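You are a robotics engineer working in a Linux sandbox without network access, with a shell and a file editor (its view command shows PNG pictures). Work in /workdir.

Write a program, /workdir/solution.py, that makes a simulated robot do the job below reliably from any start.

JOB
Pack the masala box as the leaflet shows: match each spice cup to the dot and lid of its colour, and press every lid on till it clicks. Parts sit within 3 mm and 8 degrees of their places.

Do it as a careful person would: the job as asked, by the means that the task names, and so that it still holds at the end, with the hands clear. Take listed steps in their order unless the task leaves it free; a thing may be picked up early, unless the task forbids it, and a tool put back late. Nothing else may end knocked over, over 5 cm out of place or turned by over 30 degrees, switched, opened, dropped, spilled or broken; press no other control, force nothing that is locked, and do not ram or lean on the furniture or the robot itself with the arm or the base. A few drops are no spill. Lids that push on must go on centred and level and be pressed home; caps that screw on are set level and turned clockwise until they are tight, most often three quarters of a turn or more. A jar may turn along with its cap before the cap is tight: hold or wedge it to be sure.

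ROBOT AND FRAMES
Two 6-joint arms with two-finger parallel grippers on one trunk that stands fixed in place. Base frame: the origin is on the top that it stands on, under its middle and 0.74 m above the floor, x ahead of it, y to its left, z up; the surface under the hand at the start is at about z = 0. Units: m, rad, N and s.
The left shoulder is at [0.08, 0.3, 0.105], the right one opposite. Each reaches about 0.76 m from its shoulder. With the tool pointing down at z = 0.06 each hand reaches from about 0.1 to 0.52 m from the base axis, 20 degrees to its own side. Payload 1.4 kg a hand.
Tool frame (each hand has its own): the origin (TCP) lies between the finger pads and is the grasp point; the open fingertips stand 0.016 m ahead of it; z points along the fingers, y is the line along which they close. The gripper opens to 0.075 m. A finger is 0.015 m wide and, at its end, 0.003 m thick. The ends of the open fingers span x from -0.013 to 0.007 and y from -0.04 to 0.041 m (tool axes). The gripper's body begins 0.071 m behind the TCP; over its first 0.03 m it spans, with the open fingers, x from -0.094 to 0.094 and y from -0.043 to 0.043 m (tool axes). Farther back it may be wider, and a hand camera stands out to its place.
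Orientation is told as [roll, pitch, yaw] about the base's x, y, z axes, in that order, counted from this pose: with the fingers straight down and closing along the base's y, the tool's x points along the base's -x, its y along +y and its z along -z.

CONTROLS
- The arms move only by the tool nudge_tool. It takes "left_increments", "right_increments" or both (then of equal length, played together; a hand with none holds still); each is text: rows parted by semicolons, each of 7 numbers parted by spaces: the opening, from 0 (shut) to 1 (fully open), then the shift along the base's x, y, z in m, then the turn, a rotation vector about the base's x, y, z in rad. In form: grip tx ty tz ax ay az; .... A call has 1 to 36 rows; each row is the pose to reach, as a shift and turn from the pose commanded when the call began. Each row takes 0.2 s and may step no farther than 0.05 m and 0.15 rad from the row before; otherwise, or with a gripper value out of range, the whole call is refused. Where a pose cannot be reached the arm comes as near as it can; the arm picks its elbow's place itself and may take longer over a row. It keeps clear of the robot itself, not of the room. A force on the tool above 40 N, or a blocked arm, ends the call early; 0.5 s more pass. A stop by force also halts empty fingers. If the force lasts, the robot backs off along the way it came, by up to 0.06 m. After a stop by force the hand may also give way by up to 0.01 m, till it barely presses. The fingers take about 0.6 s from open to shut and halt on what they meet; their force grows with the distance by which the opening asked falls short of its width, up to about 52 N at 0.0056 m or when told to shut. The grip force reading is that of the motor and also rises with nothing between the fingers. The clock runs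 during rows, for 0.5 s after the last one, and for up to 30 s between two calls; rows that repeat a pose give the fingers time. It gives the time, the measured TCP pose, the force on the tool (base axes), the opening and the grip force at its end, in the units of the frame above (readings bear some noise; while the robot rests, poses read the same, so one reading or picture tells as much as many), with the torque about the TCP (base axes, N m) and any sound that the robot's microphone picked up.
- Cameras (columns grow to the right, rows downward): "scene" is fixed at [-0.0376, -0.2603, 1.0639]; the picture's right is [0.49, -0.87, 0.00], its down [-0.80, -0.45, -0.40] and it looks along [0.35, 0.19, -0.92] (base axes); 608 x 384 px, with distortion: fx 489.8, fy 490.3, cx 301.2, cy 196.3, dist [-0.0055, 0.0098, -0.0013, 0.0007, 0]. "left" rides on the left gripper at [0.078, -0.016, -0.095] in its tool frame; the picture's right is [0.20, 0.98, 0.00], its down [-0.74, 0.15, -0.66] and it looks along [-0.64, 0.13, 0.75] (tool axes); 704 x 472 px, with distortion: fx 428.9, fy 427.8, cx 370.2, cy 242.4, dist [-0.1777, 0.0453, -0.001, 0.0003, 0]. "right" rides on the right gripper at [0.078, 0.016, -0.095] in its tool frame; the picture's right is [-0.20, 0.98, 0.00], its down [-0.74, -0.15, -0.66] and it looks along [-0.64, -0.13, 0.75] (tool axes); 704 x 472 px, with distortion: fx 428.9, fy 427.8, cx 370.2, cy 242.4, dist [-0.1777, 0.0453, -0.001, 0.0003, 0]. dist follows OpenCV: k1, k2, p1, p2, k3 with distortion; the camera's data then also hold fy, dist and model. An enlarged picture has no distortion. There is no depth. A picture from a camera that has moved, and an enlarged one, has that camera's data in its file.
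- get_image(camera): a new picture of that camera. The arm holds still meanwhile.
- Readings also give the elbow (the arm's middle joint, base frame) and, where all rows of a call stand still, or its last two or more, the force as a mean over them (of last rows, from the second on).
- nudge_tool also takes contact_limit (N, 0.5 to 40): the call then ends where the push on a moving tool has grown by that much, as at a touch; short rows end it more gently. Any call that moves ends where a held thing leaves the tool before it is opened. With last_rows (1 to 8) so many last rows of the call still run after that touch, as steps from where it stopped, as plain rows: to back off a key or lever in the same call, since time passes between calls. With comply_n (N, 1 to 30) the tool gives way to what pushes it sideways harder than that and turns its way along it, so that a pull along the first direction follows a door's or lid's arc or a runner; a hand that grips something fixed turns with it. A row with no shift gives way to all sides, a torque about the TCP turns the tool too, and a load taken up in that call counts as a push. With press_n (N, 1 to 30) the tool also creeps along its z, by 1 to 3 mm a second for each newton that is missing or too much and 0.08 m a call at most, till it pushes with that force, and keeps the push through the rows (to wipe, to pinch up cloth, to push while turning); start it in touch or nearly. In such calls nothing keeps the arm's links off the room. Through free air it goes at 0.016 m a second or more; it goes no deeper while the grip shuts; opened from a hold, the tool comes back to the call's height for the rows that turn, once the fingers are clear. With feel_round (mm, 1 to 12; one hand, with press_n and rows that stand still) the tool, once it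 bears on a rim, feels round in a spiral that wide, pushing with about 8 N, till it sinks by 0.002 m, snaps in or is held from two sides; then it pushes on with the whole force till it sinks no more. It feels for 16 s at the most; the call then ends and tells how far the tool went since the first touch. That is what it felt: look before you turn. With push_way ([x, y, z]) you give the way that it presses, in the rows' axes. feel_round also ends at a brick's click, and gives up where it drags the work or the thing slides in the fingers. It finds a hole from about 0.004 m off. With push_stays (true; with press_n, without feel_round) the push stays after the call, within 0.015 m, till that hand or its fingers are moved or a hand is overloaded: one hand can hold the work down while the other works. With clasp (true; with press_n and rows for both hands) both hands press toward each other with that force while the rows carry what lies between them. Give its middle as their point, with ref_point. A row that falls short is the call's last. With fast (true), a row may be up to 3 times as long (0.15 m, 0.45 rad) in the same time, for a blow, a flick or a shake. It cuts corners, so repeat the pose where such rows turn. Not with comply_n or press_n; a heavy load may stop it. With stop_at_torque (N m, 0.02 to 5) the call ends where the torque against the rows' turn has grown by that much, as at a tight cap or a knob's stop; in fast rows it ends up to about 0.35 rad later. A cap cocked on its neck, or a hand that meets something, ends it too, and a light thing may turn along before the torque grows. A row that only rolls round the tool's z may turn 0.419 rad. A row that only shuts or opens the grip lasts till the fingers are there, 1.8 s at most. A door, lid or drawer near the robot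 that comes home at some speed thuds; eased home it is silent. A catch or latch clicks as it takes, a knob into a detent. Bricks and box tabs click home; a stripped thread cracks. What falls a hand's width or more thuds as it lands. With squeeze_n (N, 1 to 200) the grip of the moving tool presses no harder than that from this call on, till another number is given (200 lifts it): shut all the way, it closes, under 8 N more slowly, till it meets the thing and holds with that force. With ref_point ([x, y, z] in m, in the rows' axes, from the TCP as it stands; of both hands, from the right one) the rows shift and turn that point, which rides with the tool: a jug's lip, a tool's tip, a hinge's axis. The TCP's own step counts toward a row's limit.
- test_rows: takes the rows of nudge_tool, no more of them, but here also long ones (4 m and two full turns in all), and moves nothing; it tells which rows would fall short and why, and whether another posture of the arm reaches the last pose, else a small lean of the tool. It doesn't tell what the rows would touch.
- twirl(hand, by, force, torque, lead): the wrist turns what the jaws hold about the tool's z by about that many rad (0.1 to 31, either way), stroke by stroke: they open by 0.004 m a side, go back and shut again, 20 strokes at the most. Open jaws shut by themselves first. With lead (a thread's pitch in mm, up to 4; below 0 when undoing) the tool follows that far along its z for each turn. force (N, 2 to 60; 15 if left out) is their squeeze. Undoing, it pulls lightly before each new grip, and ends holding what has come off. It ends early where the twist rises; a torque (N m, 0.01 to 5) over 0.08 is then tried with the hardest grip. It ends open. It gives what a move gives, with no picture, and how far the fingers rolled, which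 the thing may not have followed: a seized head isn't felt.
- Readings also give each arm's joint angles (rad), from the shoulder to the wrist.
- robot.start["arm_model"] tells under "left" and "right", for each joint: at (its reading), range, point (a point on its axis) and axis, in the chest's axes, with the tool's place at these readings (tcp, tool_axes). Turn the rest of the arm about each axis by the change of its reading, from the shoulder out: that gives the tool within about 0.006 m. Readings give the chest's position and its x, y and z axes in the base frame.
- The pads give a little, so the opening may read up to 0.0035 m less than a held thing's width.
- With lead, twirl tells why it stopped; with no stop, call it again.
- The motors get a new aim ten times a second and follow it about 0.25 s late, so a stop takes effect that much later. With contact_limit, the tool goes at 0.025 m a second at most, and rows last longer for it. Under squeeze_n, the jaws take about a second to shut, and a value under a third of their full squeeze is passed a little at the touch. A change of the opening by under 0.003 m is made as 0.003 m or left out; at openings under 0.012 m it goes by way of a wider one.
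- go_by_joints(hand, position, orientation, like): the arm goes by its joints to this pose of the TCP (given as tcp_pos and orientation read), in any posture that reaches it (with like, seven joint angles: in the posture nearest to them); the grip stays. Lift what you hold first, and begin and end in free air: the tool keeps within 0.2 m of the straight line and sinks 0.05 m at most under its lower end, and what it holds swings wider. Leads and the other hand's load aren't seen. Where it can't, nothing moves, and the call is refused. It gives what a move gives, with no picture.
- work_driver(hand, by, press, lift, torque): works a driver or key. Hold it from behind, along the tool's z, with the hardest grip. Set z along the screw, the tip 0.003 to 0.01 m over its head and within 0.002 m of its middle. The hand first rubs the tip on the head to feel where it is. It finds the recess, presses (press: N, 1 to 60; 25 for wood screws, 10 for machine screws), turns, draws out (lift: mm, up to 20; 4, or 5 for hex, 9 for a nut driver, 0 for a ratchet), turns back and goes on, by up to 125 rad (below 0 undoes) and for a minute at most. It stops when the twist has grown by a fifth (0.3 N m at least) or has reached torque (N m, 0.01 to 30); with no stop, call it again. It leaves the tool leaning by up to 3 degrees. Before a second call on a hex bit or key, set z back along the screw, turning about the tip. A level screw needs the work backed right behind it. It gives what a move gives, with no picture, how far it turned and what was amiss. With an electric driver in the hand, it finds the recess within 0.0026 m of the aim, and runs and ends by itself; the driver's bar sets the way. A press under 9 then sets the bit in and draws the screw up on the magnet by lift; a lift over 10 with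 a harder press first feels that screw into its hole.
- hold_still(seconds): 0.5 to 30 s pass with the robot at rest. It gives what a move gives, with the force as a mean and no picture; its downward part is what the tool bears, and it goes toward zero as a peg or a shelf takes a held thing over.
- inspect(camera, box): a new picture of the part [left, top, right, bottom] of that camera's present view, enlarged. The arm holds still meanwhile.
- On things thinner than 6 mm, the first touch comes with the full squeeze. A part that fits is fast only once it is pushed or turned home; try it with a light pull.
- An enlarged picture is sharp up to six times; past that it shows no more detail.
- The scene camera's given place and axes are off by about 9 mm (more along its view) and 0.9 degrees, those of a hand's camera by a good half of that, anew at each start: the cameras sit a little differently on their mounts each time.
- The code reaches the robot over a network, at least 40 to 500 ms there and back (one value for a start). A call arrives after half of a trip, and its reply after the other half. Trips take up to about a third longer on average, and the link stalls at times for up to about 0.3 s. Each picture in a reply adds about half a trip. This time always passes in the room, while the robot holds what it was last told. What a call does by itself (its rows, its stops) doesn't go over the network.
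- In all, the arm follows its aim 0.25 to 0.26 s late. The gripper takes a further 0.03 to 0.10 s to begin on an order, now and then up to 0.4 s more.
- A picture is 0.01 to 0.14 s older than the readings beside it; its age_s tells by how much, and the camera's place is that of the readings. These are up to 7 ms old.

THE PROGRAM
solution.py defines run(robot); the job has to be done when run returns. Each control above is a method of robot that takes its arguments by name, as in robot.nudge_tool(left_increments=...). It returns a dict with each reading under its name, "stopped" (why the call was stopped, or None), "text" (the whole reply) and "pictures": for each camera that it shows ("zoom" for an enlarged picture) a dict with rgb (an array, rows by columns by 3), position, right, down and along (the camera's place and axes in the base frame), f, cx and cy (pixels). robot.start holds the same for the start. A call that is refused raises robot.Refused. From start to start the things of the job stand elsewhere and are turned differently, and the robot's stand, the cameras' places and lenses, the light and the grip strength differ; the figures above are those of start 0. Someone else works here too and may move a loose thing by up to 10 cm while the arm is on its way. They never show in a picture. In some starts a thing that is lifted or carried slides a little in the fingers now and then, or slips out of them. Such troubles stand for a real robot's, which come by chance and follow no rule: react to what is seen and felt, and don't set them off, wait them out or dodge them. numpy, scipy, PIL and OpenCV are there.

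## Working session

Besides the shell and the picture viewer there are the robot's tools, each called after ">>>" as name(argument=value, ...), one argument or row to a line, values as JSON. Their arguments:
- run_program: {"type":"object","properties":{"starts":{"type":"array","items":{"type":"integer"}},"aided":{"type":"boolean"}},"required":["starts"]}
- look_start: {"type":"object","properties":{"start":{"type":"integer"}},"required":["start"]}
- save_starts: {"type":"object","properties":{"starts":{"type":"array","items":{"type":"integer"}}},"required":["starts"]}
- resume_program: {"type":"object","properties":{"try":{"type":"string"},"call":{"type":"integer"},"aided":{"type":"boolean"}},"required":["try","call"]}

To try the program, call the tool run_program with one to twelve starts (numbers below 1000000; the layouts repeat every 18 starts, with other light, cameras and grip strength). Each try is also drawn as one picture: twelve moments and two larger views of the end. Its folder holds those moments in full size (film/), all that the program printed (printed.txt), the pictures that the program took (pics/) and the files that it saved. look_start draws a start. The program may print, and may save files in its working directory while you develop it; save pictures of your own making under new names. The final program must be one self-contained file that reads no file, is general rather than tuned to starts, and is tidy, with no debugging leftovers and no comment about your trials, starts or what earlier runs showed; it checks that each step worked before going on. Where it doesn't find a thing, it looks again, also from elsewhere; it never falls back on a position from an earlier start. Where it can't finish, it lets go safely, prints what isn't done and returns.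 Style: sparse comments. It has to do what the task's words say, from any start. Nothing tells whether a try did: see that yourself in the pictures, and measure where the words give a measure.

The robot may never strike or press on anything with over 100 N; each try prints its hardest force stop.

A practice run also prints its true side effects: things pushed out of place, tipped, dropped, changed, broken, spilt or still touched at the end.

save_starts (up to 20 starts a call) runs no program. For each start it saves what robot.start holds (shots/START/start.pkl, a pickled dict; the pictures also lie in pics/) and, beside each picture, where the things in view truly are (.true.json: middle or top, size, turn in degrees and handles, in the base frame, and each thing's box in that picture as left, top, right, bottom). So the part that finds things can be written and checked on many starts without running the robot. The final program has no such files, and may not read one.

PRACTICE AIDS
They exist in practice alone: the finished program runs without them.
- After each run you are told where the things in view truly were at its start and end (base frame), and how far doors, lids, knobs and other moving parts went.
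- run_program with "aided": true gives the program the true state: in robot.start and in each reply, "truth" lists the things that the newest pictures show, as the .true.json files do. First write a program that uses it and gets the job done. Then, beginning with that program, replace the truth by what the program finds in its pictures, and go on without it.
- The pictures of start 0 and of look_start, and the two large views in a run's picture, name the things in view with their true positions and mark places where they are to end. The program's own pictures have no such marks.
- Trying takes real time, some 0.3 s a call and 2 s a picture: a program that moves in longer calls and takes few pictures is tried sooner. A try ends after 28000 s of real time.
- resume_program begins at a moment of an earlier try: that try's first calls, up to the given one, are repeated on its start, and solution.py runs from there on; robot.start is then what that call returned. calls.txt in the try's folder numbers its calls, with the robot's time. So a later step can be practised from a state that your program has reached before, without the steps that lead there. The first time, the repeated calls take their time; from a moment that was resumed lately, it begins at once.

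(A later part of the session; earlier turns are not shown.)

View /workdir/tmp/m0.png

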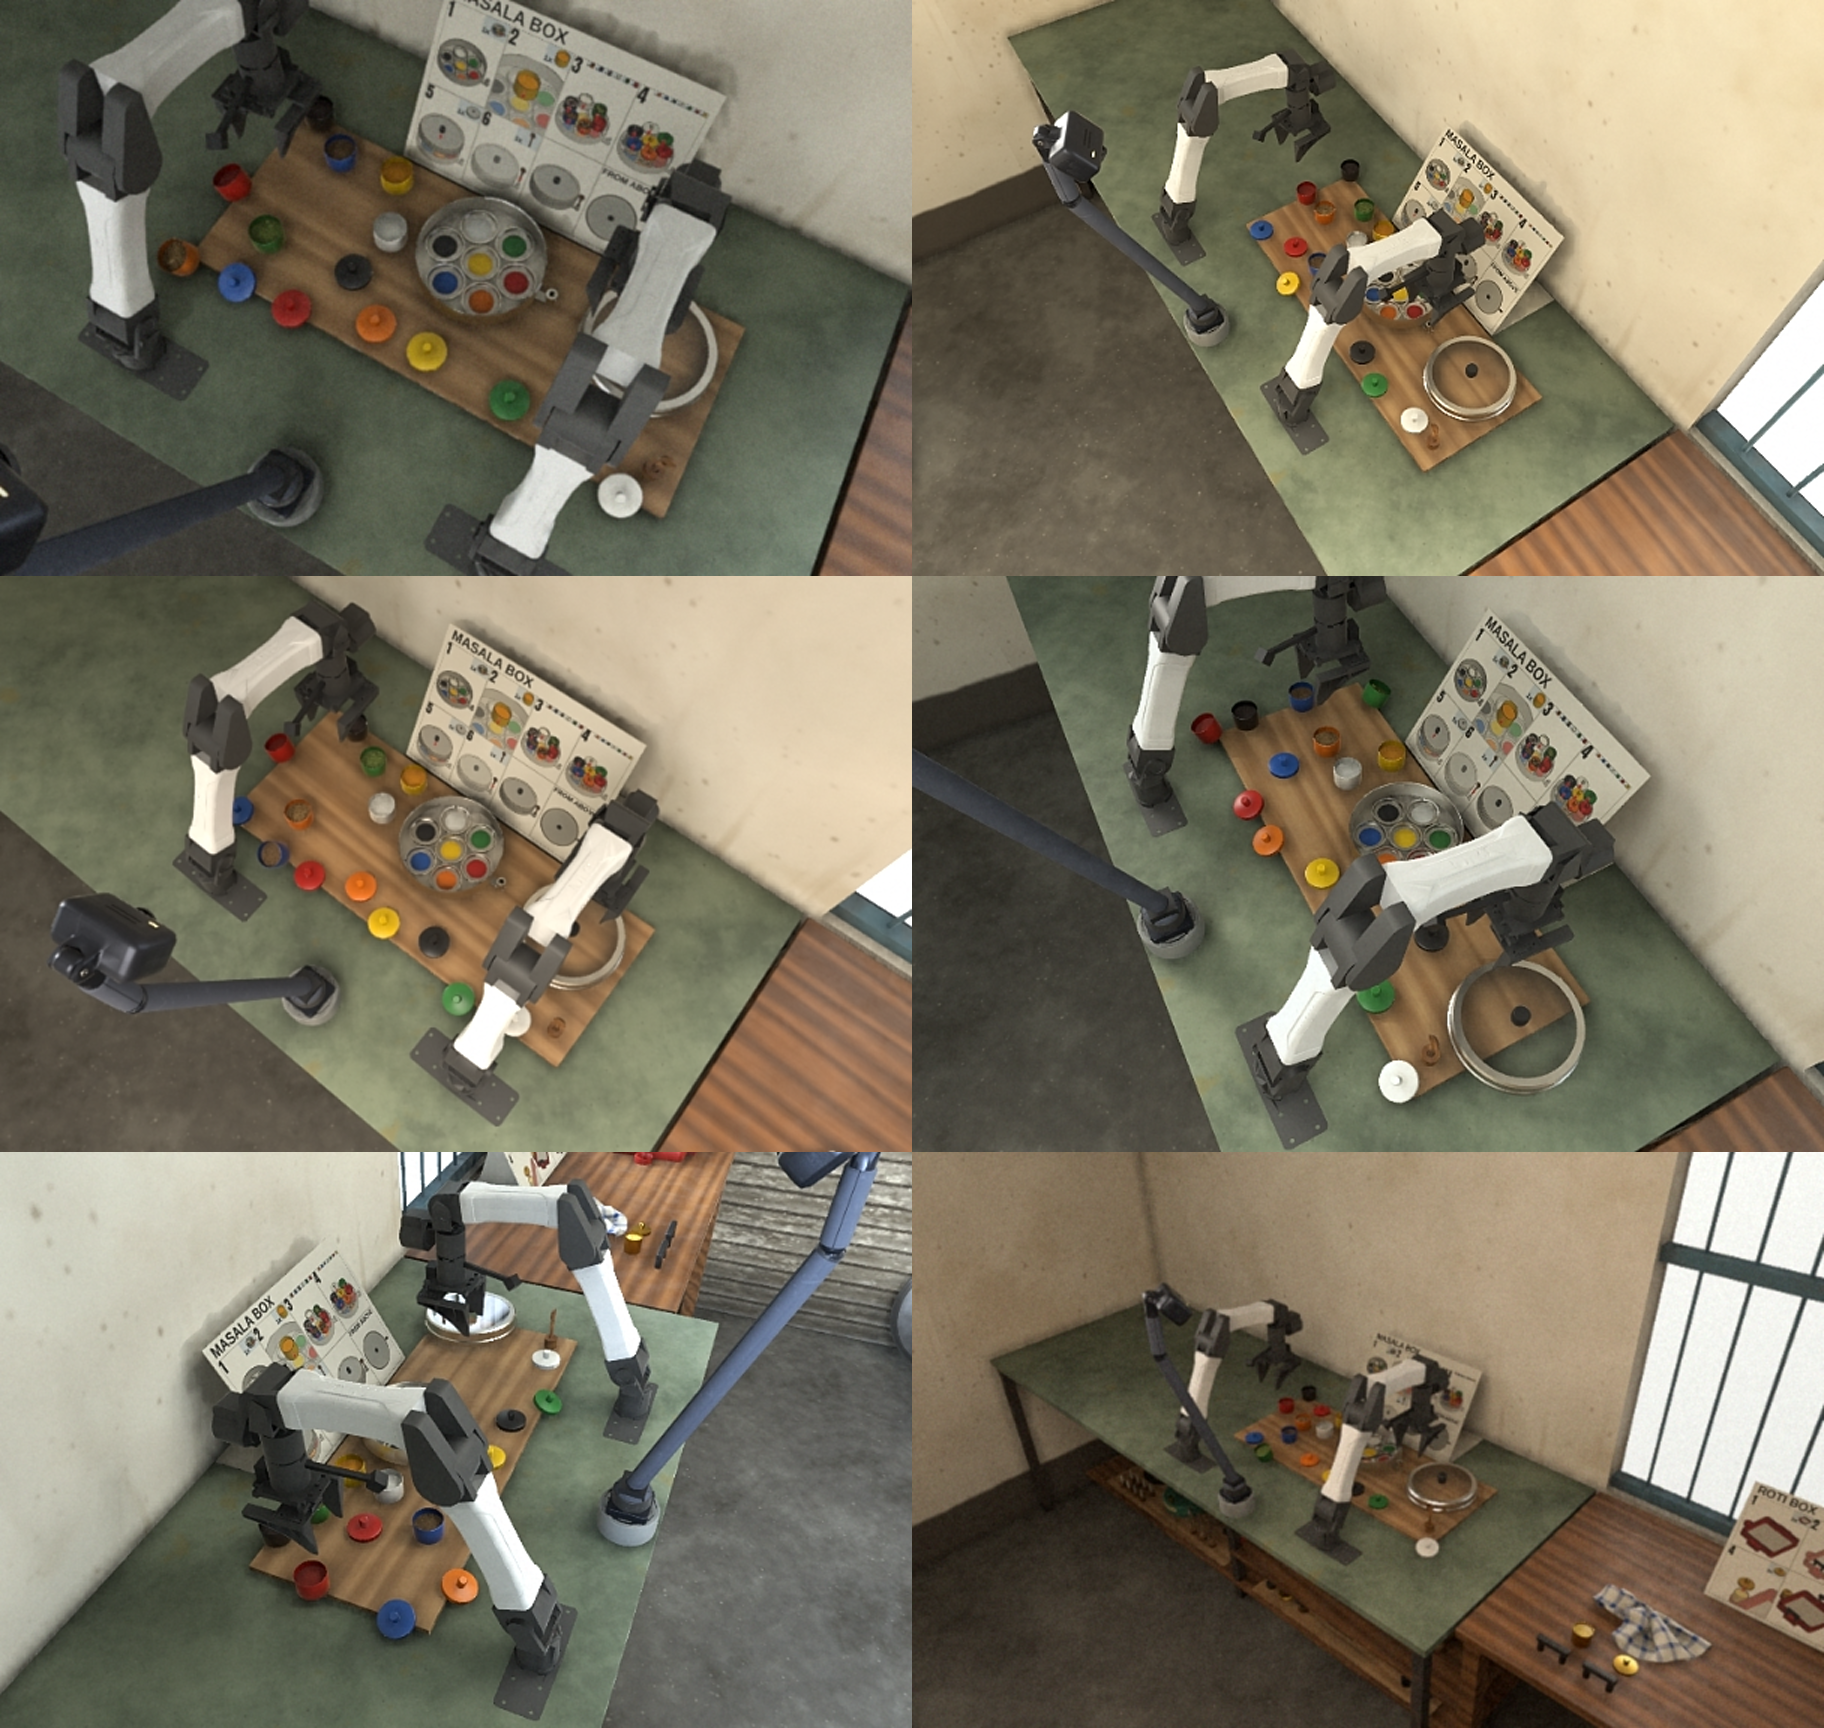

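View /workdir/tmp/m1.png

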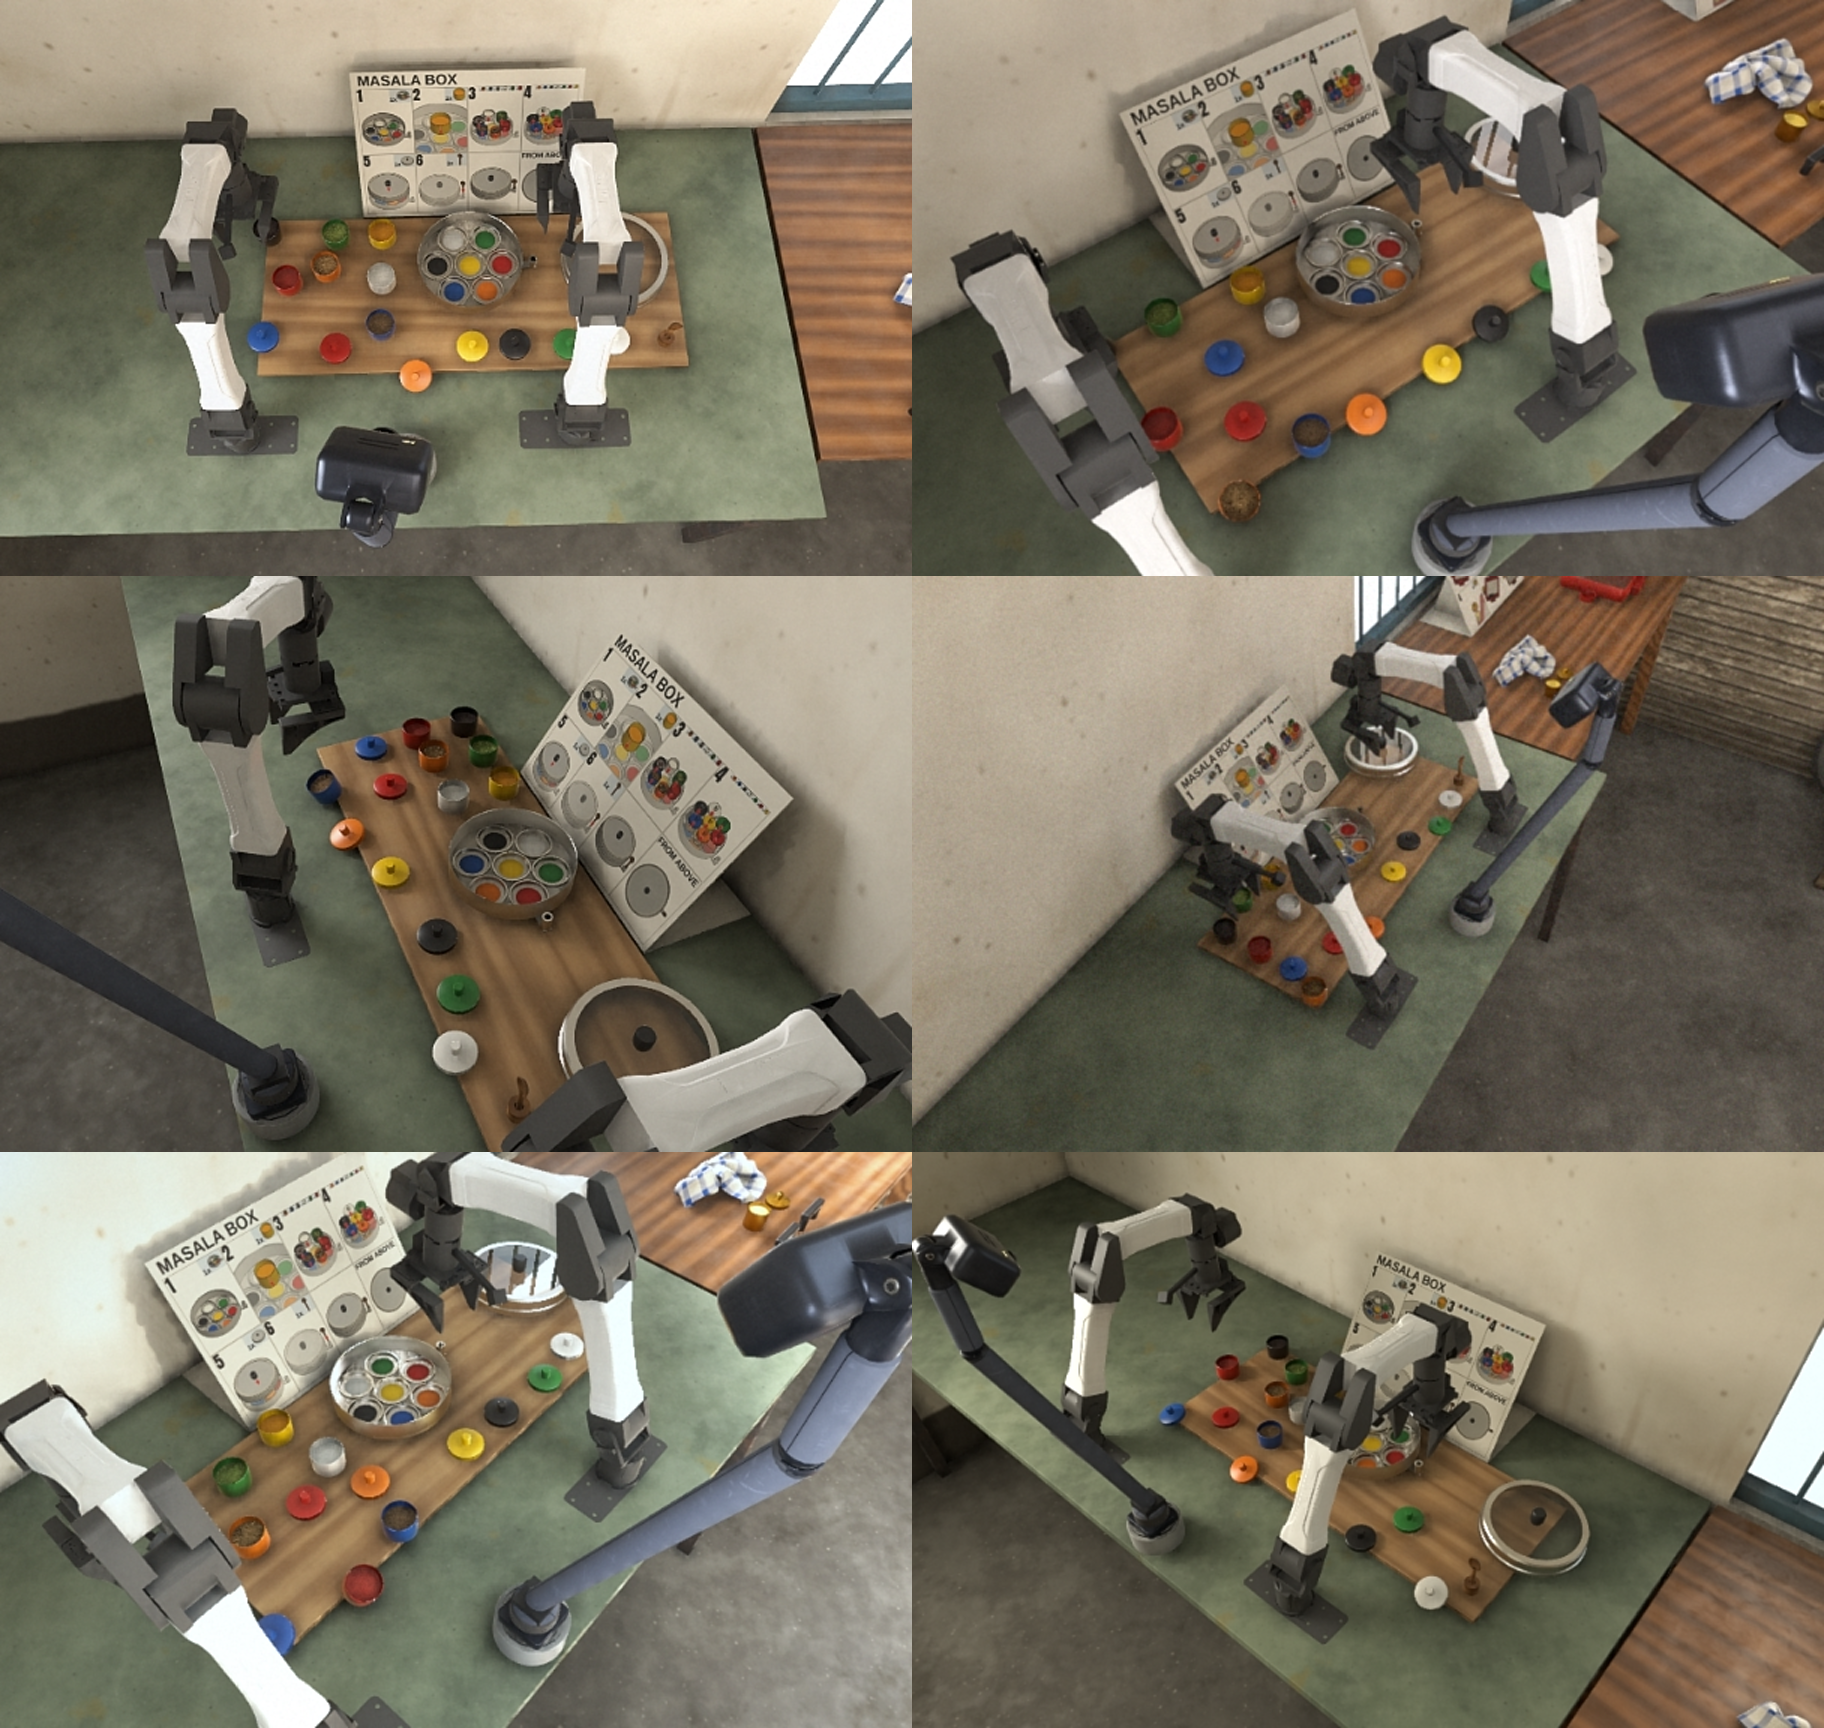

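View /workdir/tmp/m2.png

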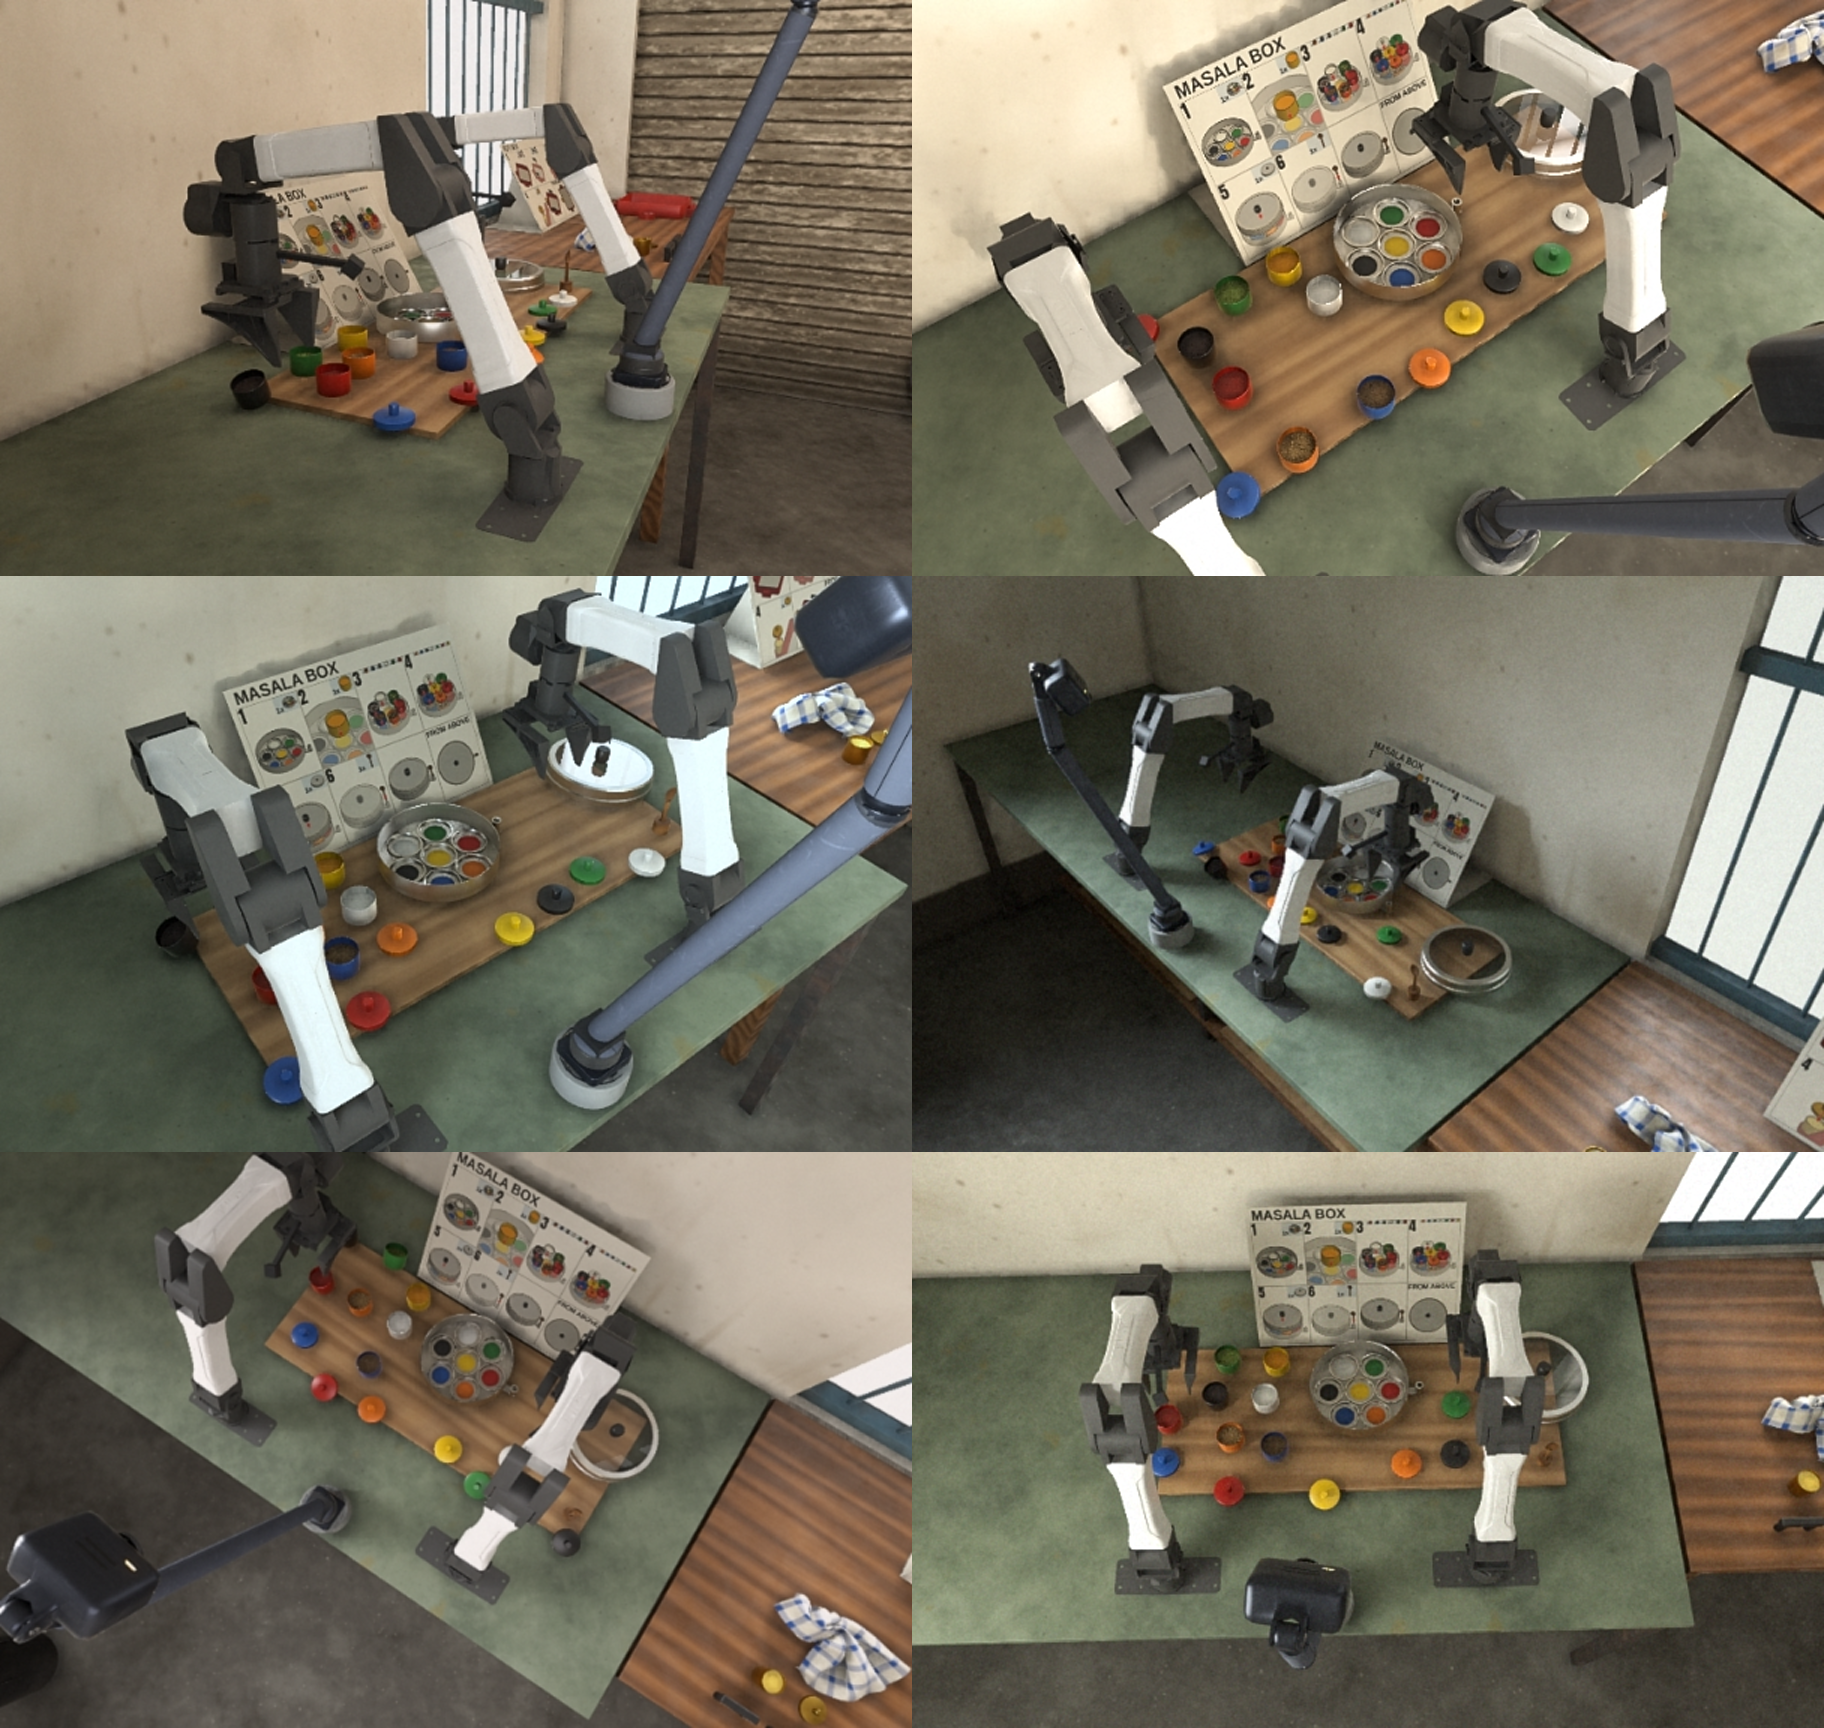

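```bash
cd /workdir; python3 -c "
import json,pickle,numpy as np
for i in range(18):
    s=pickle.load(open(f'shots/{i}/start.pkl','rb'))
    p=s['pictures']
    print('START',i,'scene',p['scene']['position'],p['scene']['f'],p['scene']['rgb'].shape,'L',p['left']['f'],p['left']['cx'],p['left']['cy'],p['left']['rgb'].shape, 'R',p['right']['f'],s['left_tcp_pos'],s['right_tcp_pos'],s['arm_model']['left']['point'][0],s['chest position'])
    seen={}
    for c in ['scene','left','right']:
        for t in json.load(open(f'shots/{i}/pics/000_{c}.true.json'))['things']:
            seen[(t['name'],tuple(t['centre']))]=t
    print('   '+'; '.join(f\"{k[0].replace('spice cup ','').replace(' cup','')} {t['centre'][0]:.3f},{t['centre'][1]:.3f},{t['centre'][2]:.3f}\"+(f' T{t[\"tilt\"]}' if t['tilt'] else '')+(f' y{t[\"yaw\"]}' if 'spoon' in k[0] or 'box' in k[0] else '') for k,t in seen.items()))
"
cat > solution.py <<'E'
import numpy as np, cv2
def run(robot):
    r=robot.inspect(camera='scene',box=[228,40,398,148])
    r=robot.inspect(camera='scene',box=[230,40,320,100])
    r=robot.inspect(camera='scene',box=[305,40,395,100])
    r=robot.inspect(camera='scene',box=[235,95,325,150])
    r=robot.inspect(camera='scene',box=[305,95,395,150])
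    r=robot.inspect(camera='scene',box=[270,135,370,210])
    print(r['text'], r.keys(), {k:v for k,v in r['pictures']['zoom'].items() if k!='rgb'}, r['pictures']['zoom']['rgb'].shape)
E
```

```text
START 0 scene [-0.0376 -0.2603  1.0639] 489.8 (384, 608, 3) L 428.9 370.2 242.4 (472, 704, 3) R 428.9 [0.3993, 0.2974, 0.1192] [0.3984, -0.2979, 0.1309] [0.06, 0.3, -0.0409] [0.0001, -0.0001, 0.1051]
   turmeric 0.495,0.119,0.030; chilli 0.354,0.342,0.026 T25; fennel 0.303,0.238,0.030; salt 0.402,0.075,0.030; mustard 0.534,0.294,0.030; cumin 0.486,0.220,0.030; coriander 0.205,0.335,0.025 T21; spice spoon 0.271,-0.430,0.059 y-90.0; lid 0.265,-0.070,0.025; lid 0.223,0.141,0.025; lid 0.260,-0.210,0.025; lid 0.214,-0.405,0.024 T24; lid 0.320,0.093,0.025; lid 0.214,0.237,0.024 T24; lid 0.265,0.018,0.025; masala box lid 0.428,-0.350,0.042 y-90.0
START 1 scene [-0.2206 -1.0268  1.5371] 513.3 (384, 608, 3) L 428.9 370.2 242.4 (472, 704, 3) R 428.9 [0.3979, 0.2972, 0.1318] [0.3979, -0.2977, 0.131] [0.06, 0.3, -0.0409] [-0.0001, -0.0, 0.105]
   turmeric 0.495,0.000,0.030; chilli 0.400,0.221,0.030; fennel 0.495,0.090,0.030; salt 0.420,0.007,0.030; mustard 0.539,0.228,0.030; cumin 0.305,0.000,0.030; coriander 0.405,0.138,0.030; spice spoon 0.271,-0.530,0.059 y-90.0; lid 0.215,0.001,0.024 T24; lid 0.290,0.090,0.025; lid 0.243,-0.346,0.025; lid 0.267,-0.465,0.025; lid 0.265,-0.260,0.025; lid 0.244,0.185,0.025; masala box lid 0.428,-0.450,0.042 y-90.0; masala box 0.430,-0.184,0.032 y-90.0
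START 2 scene [-0.1014 -0.3933  1.3896] 513.3 (384, 608, 3) L 428.9 370.2 242.4 (472, 704, 3) R 428.9 [0.3992, 0.297, 0.1318] [0.3984, -0.2976, 0.1311] [0.06, 0.3, -0.0409] [0.0001, 0.0001, 0.105]
   turmeric 0.450,0.129,0.030; chilli 0.341,0.393,0.026 T23; fennel 0.433,0.219,0.030; salt 0.363,0.138,0.030; mustard 0.472,0.302,0.030; cumin 0.160,0.241,0.027 T28; coriander 0.252,0.258,0.030; spice spoon 0.221,-0.380,0.059 y-90.0; lid 0.186,-0.013,0.025; lid 0.172,0.161,0.025; lid 0.157,-0.210,0.021 T18; lid 0.190,-0.312,0.025; lid 0.215,-0.110,0.025; lid 0.187,0.366,0.024 T16; lid 0.215,0.068,0.025; masala box lid 0.378,-0.300,0.042 y-90.0
START 3 scene [ 0.0547 -0.5673  0.9961] 433.2 (384, 608, 3) L 428.9 370.2 242.4 (472, 704, 3) R 428.9 [0.3992, 0.2973, 0.1298] [0.3989, -0.2978, 0.131] [0.06, 0.3, -0.0409] [0.0, -0.0001, 0.105]
   turmeric 0.495,0.150,0.030; chilli 0.204,0.387,0.025 T20; fennel 0.549,0.316,0.027 T30; salt 0.400,0.150,0.030; mustard 0.285,0.379,0.030; cumin 0.408,0.375,0.030; coriander 0.400,0.240,0.030; spice spoon 0.271,-0.380,0.059 y-90.0; lid 0.265,-0.020,0.025; lid 0.206,0.181,0.021 T18; lid 0.244,-0.258,0.025; lid 0.210,-0.390,0.022 T20; lid 0.374,-0.208,0.025; lid 0.305,0.236,0.025; lid 0.207,0.089,0.021 T19; masala box lid 0.409,-0.399,0.042 y94.0
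START 4 scene [-0.0752  0.9224  1.0061] 513.3 (384, 608, 3) L 428.9 370.2 242.4 (472, 704, 3) R 428.9 [0.3989, 0.2972, 0.1314] [0.3989, -0.2976, 0.131] [0.06, 0.3, -0.0409] [0.0002, 0.0, 0.1049]
   turmeric 0.479,0.091,0.030; chilli 0.421,0.327,0.030; fennel 0.495,0.190,0.030; salt 0.400,0.100,0.030; mustard 0.528,0.259,0.030; cumin 0.298,0.157,0.030; spice spoon 0.271,-0.430,0.059 y-90.0; lid 0.267,-0.047,0.025; lid 0.401,0.190,0.025; lid 0.214,-0.241,0.023 T24; lid 0.262,-0.373,0.025; lid 0.265,-0.160,0.025; lid 0.273,0.336,0.024 T24; lid 0.206,0.239,0.021 T18; masala box lid 0.463,-0.449,0.040 T5 y-162.0; masala box 0.430,-0.084,0.032 y-90.0
START 5 scene [-0.9976 -1.4152  1.3879] 513.3 (384, 608, 3) L 428.9 370.2 242.4 (472, 704, 3) R 428.9 [0.3996, 0.2971, 0.121] [0.3997, -0.2975, 0.1308] [0.06, 0.3, -0.0409] [0.0, 0.0002, 0.1049]
   turmeric 0.495,0.050,0.030; chilli 0.433,0.257,0.030; fennel 0.204,0.113,0.025 T21; salt 0.413,0.056,0.030; mustard 0.538,0.256,0.030; cumin 0.319,0.122,0.030; coriander 0.400,0.140,0.030; spice spoon 0.271,-0.480,0.059 y-90.0; lid 0.265,-0.120,0.025; lid 0.503,0.160,0.025; lid 0.265,-0.300,0.025; lid 0.210,-0.521,0.019 T14; lid 0.265,-0.210,0.025; lid 0.247,0.208,0.025; lid 0.278,-0.011,0.025; masala box lid 0.428,-0.400,0.042 y-90.0
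START 6 scene [-0.236  -0.0875  1.3928] 513.3 (384, 608, 3) L 428.9 370.2 242.4 (472, 704, 3) R 428.9 [0.3995, 0.2979, 0.117] [0.3972, -0.2975, 0.1314] [0.06, 0.3, -0.0409] [0.0001, 0.0002, 0.1051]
   turmeric 0.445,0.050,0.030; chilli 0.350,0.230,0.030; fennel 0.445,0.140,0.030; salt 0.350,0.050,0.030; mustard 0.456,0.275,0.030; cumin 0.255,0.050,0.030; coriander 0.377,0.157,0.030; spice spoon 0.221,-0.480,0.059 y-90.0; lid 0.215,-0.120,0.025; lid 0.217,0.135,0.025; lid 0.215,-0.300,0.025; lid 0.222,-0.384,0.025; lid 0.217,-0.199,0.025; lid 0.242,0.272,0.025; lid 0.159,-0.014,0.022 T19; masala box lid 0.378,-0.400,0.042 y-90.0
START 7 scene [-0.1665  0.2717  0.9994] 487.4 (384, 608, 3) L 428.9 370.2 242.4 (472, 704, 3) R 428.9 [0.4, 0.2974, 0.1145] [0.3995, -0.2981, 0.1306] [0.06, 0.3, -0.0409] [0.0002, -0.0002, 0.1049]
   turmeric 0.495,0.000,0.030; chilli 0.356,0.226,0.030; fennel 0.520,0.136,0.030; salt 0.412,-0.010,0.030; mustard 0.533,0.246,0.025 T21; cumin 0.224,0.064,0.030; coriander 0.207,0.192,0.026 T23; lid 0.207,-0.162,0.021 T19; lid 0.304,0.124,0.025; lid 0.231,-0.407,0.025; lid 0.207,-0.496,0.021 T18; lid 0.215,-0.269,0.024 T24; lid 0.411,0.095,0.025; lid 0.209,-0.021,0.022 T20; masala box lid 0.456,-0.546,0.040 T6 y24.0; masala box 0.430,-0.184,0.032 y-90.0
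START 8 scene [ 0.0583 -0.4156  0.8975] 477.0 (384, 608, 3) L 428.9 370.2 242.4 (472, 704, 3) R 428.9 [0.159, 0.5394, 0.135] [0.3994, -0.2974, 0.1309] [0.06, 0.3, -0.0409] [0.0002, 0.0, 0.1049]
   turmeric 0.495,0.400,0.030; chilli 0.400,0.580,0.030; fennel 0.495,0.490,0.030; salt 0.400,0.400,0.030; mustard 0.495,0.580,0.030; cumin 0.203,0.509,0.025 T20; coriander 0.407,0.510,0.030; spice spoon 0.271,-0.130,0.059 y-90.0; lid 0.249,0.291,0.025; lid 0.313,0.478,0.025; lid 0.265,0.050,0.025; lid 0.228,-0.029,0.025; lid 0.273,0.151,0.025; lid 0.313,0.588,0.025; lid 0.207,0.398,0.021 T19; masala box lid 0.448,-0.119,0.042 y6.0
START 9 scene [-0.3284  1.0276  1.4044] 513.3 (384, 608, 3) L 428.9 370.2 242.4 (472, 704, 3) R 428.9 [0.399, 0.2973, 0.1264] [0.3992, -0.2976, 0.1309] [0.06, 0.3, -0.0409] [0.0, 0.0, 0.105]
   turmeric 0.445,0.150,0.030; chilli 0.350,0.330,0.030; fennel 0.468,0.241,0.030; salt 0.363,0.202,0.030; mustard 0.445,0.330,0.030; coriander 0.193,0.358,0.030; spice spoon 0.221,-0.380,0.059 y-90.0; lid 0.215,-0.020,0.025; lid 0.225,0.223,0.025; lid 0.189,-0.210,0.025; lid 0.208,-0.307,0.025; lid 0.232,-0.126,0.025; lid 0.267,0.327,0.025; lid 0.178,0.149,0.025; masala box lid 0.449,-0.371,0.039 T5 y-179.0; masala box 0.380,-0.034,0.032 y-90.0
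START 10 scene [-0.1693  0.3517  0.9057] 474.9 (384, 608, 3) L 428.9 370.2 242.4 (472, 704, 3) R 428.9 [0.3997, 0.2977, 0.1096] [0.3974, -0.2976, 0.1295] [0.06, 0.3, -0.0409] [-0.0001, -0.0, 0.105]
   turmeric 0.505,0.017,0.030; chilli 0.206,0.113,0.026 T22; fennel 0.479,0.122,0.030; salt 0.400,0.000,0.030; mustard 0.514,0.209,0.030; cumin 0.236,0.008,0.030; coriander 0.377,0.171,0.030; lid 0.265,-0.170,0.025; lid 0.370,0.073,0.025; lid 0.258,-0.368,0.025; lid 0.276,-0.456,0.025; lid 0.265,-0.260,0.025; lid 0.245,0.243,0.021 T18; lid 0.325,-0.017,0.025; masala box lid 0.451,-0.535,0.041 T6 y175.0; masala box 0.430,-0.184,0.032 y-90.0
START 11 scene [-0.4152 -0.8779  1.1657] 513.3 (384, 608, 3) L 428.9 370.2 242.4 (472, 704, 3) R 428.9 [0.3985, 0.2974, 0.132] [0.3991, -0.2977, 0.1308] [0.06, 0.3, -0.0409] [-0.0001, -0.0001, 0.1052]
   chilli 0.397,0.227,0.030; fennel 0.484,0.094,0.030; salt 0.400,0.000,0.030; mustard 0.521,0.190,0.030; cumin 0.305,0.000,0.030; coriander 0.403,0.076,0.030; spice spoon 0.271,-0.530,0.059 y-90.0; lid 0.259,-0.130,0.025; lid 0.290,0.122,0.025; lid 0.320,-0.352,0.025; lid 0.214,-0.482,0.023 T23; lid 0.229,-0.310,0.025; lid 0.224,0.224,0.021 T16; lid 0.209,-0.017,0.022 T20; masala box lid 0.450,-0.548,0.041 T6 y-158.0; masala box 0.430,-0.184,0.032 y-90.0
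START 12 scene [-0.1898  1.0717  0.4677] 513.3 (384, 608, 3) L 428.9 370.2 242.4 (472, 704, 3) R 428.9 [0.3991, 0.2974, 0.1285] [0.4, -0.2976, 0.1305] [0.06, 0.3, -0.0409] [0.0001, -0.0002, 0.105]
   turmeric 0.495,0.000,0.030; chilli 0.422,0.171,0.030; fennel 0.505,0.123,0.030; salt 0.405,-0.013,0.030; mustard 0.516,0.246,0.025 T21; cumin 0.305,0.000,0.030; coriander 0.425,0.094,0.030; spice spoon 0.271,-0.530,0.059 y-90.0; lid 0.235,-0.180,0.025; lid 0.229,0.105,0.025; lid 0.265,-0.350,0.025; lid 0.249,-0.435,0.025; lid 0.221,-0.270,0.025; lid 0.289,0.224,0.025; lid 0.208,-0.098,0.022 T19; masala box lid 0.427,-0.531,0.042 y80.0
START 13 scene [-0.1144  0.2706  0.9735] 496.2 (384, 608, 3) L 428.9 370.2 242.4 (472, 704, 3) R 428.9 [0.398, 0.2977, 0.1315] [0.3983, -0.2975, 0.1311] [0.06, 0.3, -0.0409] [-0.0001, -0.0001, 0.1051]
   turmeric 0.495,0.000,0.030; chilli 0.364,0.169,0.030; fennel 0.495,0.090,0.030; salt 0.414,-0.020,0.030; mustard 0.449,0.177,0.030; cumin 0.235,0.016,0.030; coriander 0.235,0.145,0.030; lid 0.265,-0.170,0.025; lid 0.535,0.234,0.020 T15; lid 0.265,-0.350,0.025; lid 0.307,-0.430,0.025; lid 0.287,-0.265,0.025; lid 0.236,0.242,0.020 T15; lid 0.231,-0.077,0.025; masala box lid 0.468,-0.523,0.041 T6 y-95.0; masala box 0.430,-0.184,0.032 y-90.0
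START 14 scene [-0.289   0.4532  0.829 ] 489.7 (384, 608, 3) L 428.9 370.2 242.4 (472, 704, 3) R 428.9 [0.3984, 0.2974, 0.1318] [0.3986, -0.2976, 0.131] [0.06, 0.3, -0.0409] [-0.0, 0.0, 0.1051]
   turmeric 0.495,0.100,0.030; chilli 0.343,0.270,0.030; fennel 0.521,0.226,0.030; salt 0.400,0.100,0.030; mustard 0.502,0.345,0.026 T21; cumin 0.326,0.173,0.030; coriander 0.400,0.190,0.030; spice spoon 0.271,-0.430,0.059 y-90.0; lid 0.237,-0.072,0.025; lid 0.237,0.184,0.025; lid 0.265,-0.250,0.025; lid 0.224,-0.345,0.025; lid 0.247,-0.164,0.025; lid 0.207,0.321,0.020 T14; lid 0.321,0.083,0.025; masala box lid 0.449,-0.456,0.040 T6 y-168.0
START 15 scene [-0.613  -1.2841  1.2043] 513.3 (384, 608, 3) L 428.9 370.2 242.4 (472, 704, 3) R 428.9 [0.3977, 0.2978, 0.1322] [0.3984, -0.2977, 0.1313] [0.06, 0.3, -0.0409] [-0.0002, 0.0001, 0.1051]
   chilli 0.332,0.015,0.030; fennel 0.475,0.156,0.030; mustard 0.210,0.123,0.027 T28; cumin 0.257,-0.003,0.030; coriander 0.400,0.090,0.030; spice spoon 0.271,-0.530,0.059 y-90.0; lid 0.265,-0.170,0.025; lid 0.309,0.111,0.025; lid 0.367,-0.357,0.025; lid 0.227,-0.464,0.025; lid 0.265,-0.260,0.025; lid 0.244,0.238,0.022 T19; lid 0.250,-0.090,0.025; masala box lid 0.432,-0.538,0.042 y-5.0; masala box 0.430,-0.184,0.032 y-90.0; spice parts board 0.380,-0.170,0.017
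START 16 scene [ 0.0717 -0.2621  1.1401] 357.0 (384, 608, 3) L 428.9 370.2 242.4 (472, 704, 3) R 428.9 [0.3984, 0.2971, 0.1345] [0.3991, -0.2972, 0.1309] [0.06, 0.3, -0.0409] [0.0, 0.0001, 0.1052]
   turmeric 0.495,0.100,0.030; chilli 0.410,0.302,0.030; fennel 0.549,0.200,0.027 T29; salt 0.417,0.097,0.030; mustard 0.535,0.323,0.030; cumin 0.305,0.100,0.030; coriander 0.413,0.201,0.030; spice spoon 0.271,-0.430,0.059 y-90.0; lid 0.246,-0.143,0.025; lid 0.210,0.158,0.022 T21; lid 0.214,-0.238,0.024 T24; lid 0.303,-0.270,0.025; lid 0.215,-0.457,0.021 T16; lid 0.287,0.264,0.025; lid 0.229,0.043,0.025; masala box lid 0.464,-0.417,0.041 T6 y177.0
START 17 scene [-0.2666 -0.0879  1.4254] 513.3 (384, 608, 3) L 428.9 370.2 242.4 (472, 704, 3) R 428.9 [0.3996, 0.2975, 0.1105] [0.3996, -0.297, 0.1305] [0.06, 0.3, -0.0409] [0.0, 0.0001, 0.1053]
   turmeric 0.495,0.100,0.030; chilli 0.370,0.315,0.030; fennel 0.503,0.201,0.030; salt 0.412,0.121,0.030; mustard 0.419,0.221,0.030; cumin 0.305,0.100,0.030; coriander 0.328,0.188,0.030; spice spoon 0.271,-0.430,0.059 y-90.0; lid 0.208,0.003,0.022 T19; lid 0.221,0.189,0.025; lid 0.395,-0.265,0.025; lid 0.287,-0.256,0.025; lid 0.284,0.320,0.025; lid 0.269,-0.159,0.025; masala box lid 0.448,-0.438,0.041 T6 y-5.0; masala box 0.430,-0.084,0.032 y-90.0
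```

>>> run_program(
  starts=[6],
)

```text
start 6: the program ran to its end; ended at 1 s after 6 calls; force stops 0; side effects: none; picture: runs/002_start6/film.png
truly, at the start (base frame, m): turmeric cup middle [0.445, 0.05, 0.03], turned -90.0 degrees; chilli cup middle [0.35, 0.23, 0.03], turned -90.0 degrees; fennel cup middle [0.445, 0.14, 0.03], turned -90.0 degrees; salt cup middle [0.35, 0.05, 0.03], turned -90.0 degrees; mustard cup middle [0.456, 0.275, 0.03], turned -141.0 degrees; cumin cup middle [0.255, 0.05, 0.03], turned -90.0 degrees; coriander cup middle [0.377, 0.157, 0.03], turned 97.0 degrees; spice spoon middle [0.221, -0.48, 0.059], turned -90.0 degrees; spice cup lid middle [0.215, -0.12, 0.025], turned -90.0 degrees; spice cup lid middle [0.217, 0.135, 0.025], turned 106.0 degrees; spice cup lid middle [0.215, -0.3, 0.025], turned -90.0 degrees; spice cup lid middle [0.222, -0.384, 0.025], turned 8.0 degrees; spice cup lid middle [0.217, -0.199, 0.025], turned 77.0 degrees; spice cup lid middle [0.242, 0.272, 0.025], turned 124.0 degrees; spice cup lid middle [0.159, -0.014, 0.022], turned -32.0 degrees; masala box lid middle [0.378, -0.4, 0.042], turned -90.0 degrees
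truly, at the end (base frame, m): turmeric cup middle [0.445, 0.05, 0.03], turned -90.0 degrees; chilli cup middle [0.35, 0.23, 0.03], turned -90.0 degrees; fennel cup middle [0.445, 0.14, 0.03], turned -90.0 degrees; salt cup middle [0.35, 0.05, 0.03], turned -90.0 degrees; mustard cup middle [0.456, 0.275, 0.03], turned -141.0 degrees; cumin cup middle [0.255, 0.05, 0.03], turned -90.0 degrees; coriander cup middle [0.377, 0.157, 0.03], turned 97.0 degrees; spice spoon middle [0.221, -0.48, 0.059], turned -90.0 degrees; spice cup lid middle [0.215, -0.12, 0.025], turned -90.0 degrees; spice cup lid middle [0.217, 0.135, 0.025], turned 106.0 degrees; spice cup lid middle [0.215, -0.3, 0.025], turned -90.0 degrees; spice cup lid middle [0.222, -0.384, 0.025], turned 8.0 degrees; spice cup lid middle [0.217, -0.199, 0.025], turned 77.0 degrees; spice cup lid middle [0.242, 0.272, 0.025], turned 124.0 degrees; spice cup lid middle [0.159, -0.014, 0.022], turned -32.0 degrees; masala box lid middle [0.378, -0.4, 0.042], turned -90.0 degrees
5.12 times; it has an f, cx and cy of its own dict_keys(['stopped', 'text', '5.12 times; it has an f, cx and cy of its own', 'pictures']) {'position': array([-0.236 , -0.0875,  1.3928]), 'right': array([-0.0211, -0.9998,  0.    ]), 'down': array([-0.9333,  0.0197, -0.3586]), 'along': array([ 0.3585, -0.0076, -0.9335]), 'f': 2629.8, 'cx': 207.6, 'cy': 313.6, 'age_s': 0.061} (384, 608, 3)
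```

```bash
cd /workdir; ls -R runs; cat runs/002_start6/calls.txt; python3 -c "
import cv2,numpy as np,glob
f=sorted(glob.glob('runs/002_start6/pics/*zoom*.png'));print(f)
ims=[cv2.resize(cv2.imread(x),(912,576),interpolation=cv2.INTER_CUBIC) for x in f]
cv2.imwrite('tmp/m.png',np.vstack([np.hstack(ims[2*r:2*r+2]) for r in range(3)]))
"
```

```text
runs:
002_start6

runs/002_start6:
calls.txt
film
film.png
pics
printed.txt
solution.py

runs/002_start6/film:
00_0s.png
01_0s.png
02_0s.png
03_0s.png
04_0s.png
05_0s.png
06_1s.png
07_1s.png
08_1s.png
09_1s.png
10_1s.png
11_1s.png

runs/002_start6/pics:
000_left.json
000_left.png
000_right.json
000_right.png
000_scene.json
000_scene.png
001_zoom.json
001_zoom.png
002_zoom.json
002_zoom.png
003_zoom.json
003_zoom.png
004_zoom.json
004_zoom.png
005_zoom.json
005_zoom.png
006_zoom.json
006_zoom.png
1 0.1 s inspect
2 0.2 s inspect
3 0.4 s inspect
4 0.6 s inspect
5 0.7 s inspect
6 0.8 s inspect
['runs/002_start6/pics/001_zoom.png', 'runs/002_start6/pics/002_zoom.png', 'runs/002_start6/pics/003_zoom.png', 'runs/002_start6/pics/004_zoom.png', 'runs/002_start6/pics/005_zoom.png', 'runs/002_start6/pics/006_zoom.png']
```

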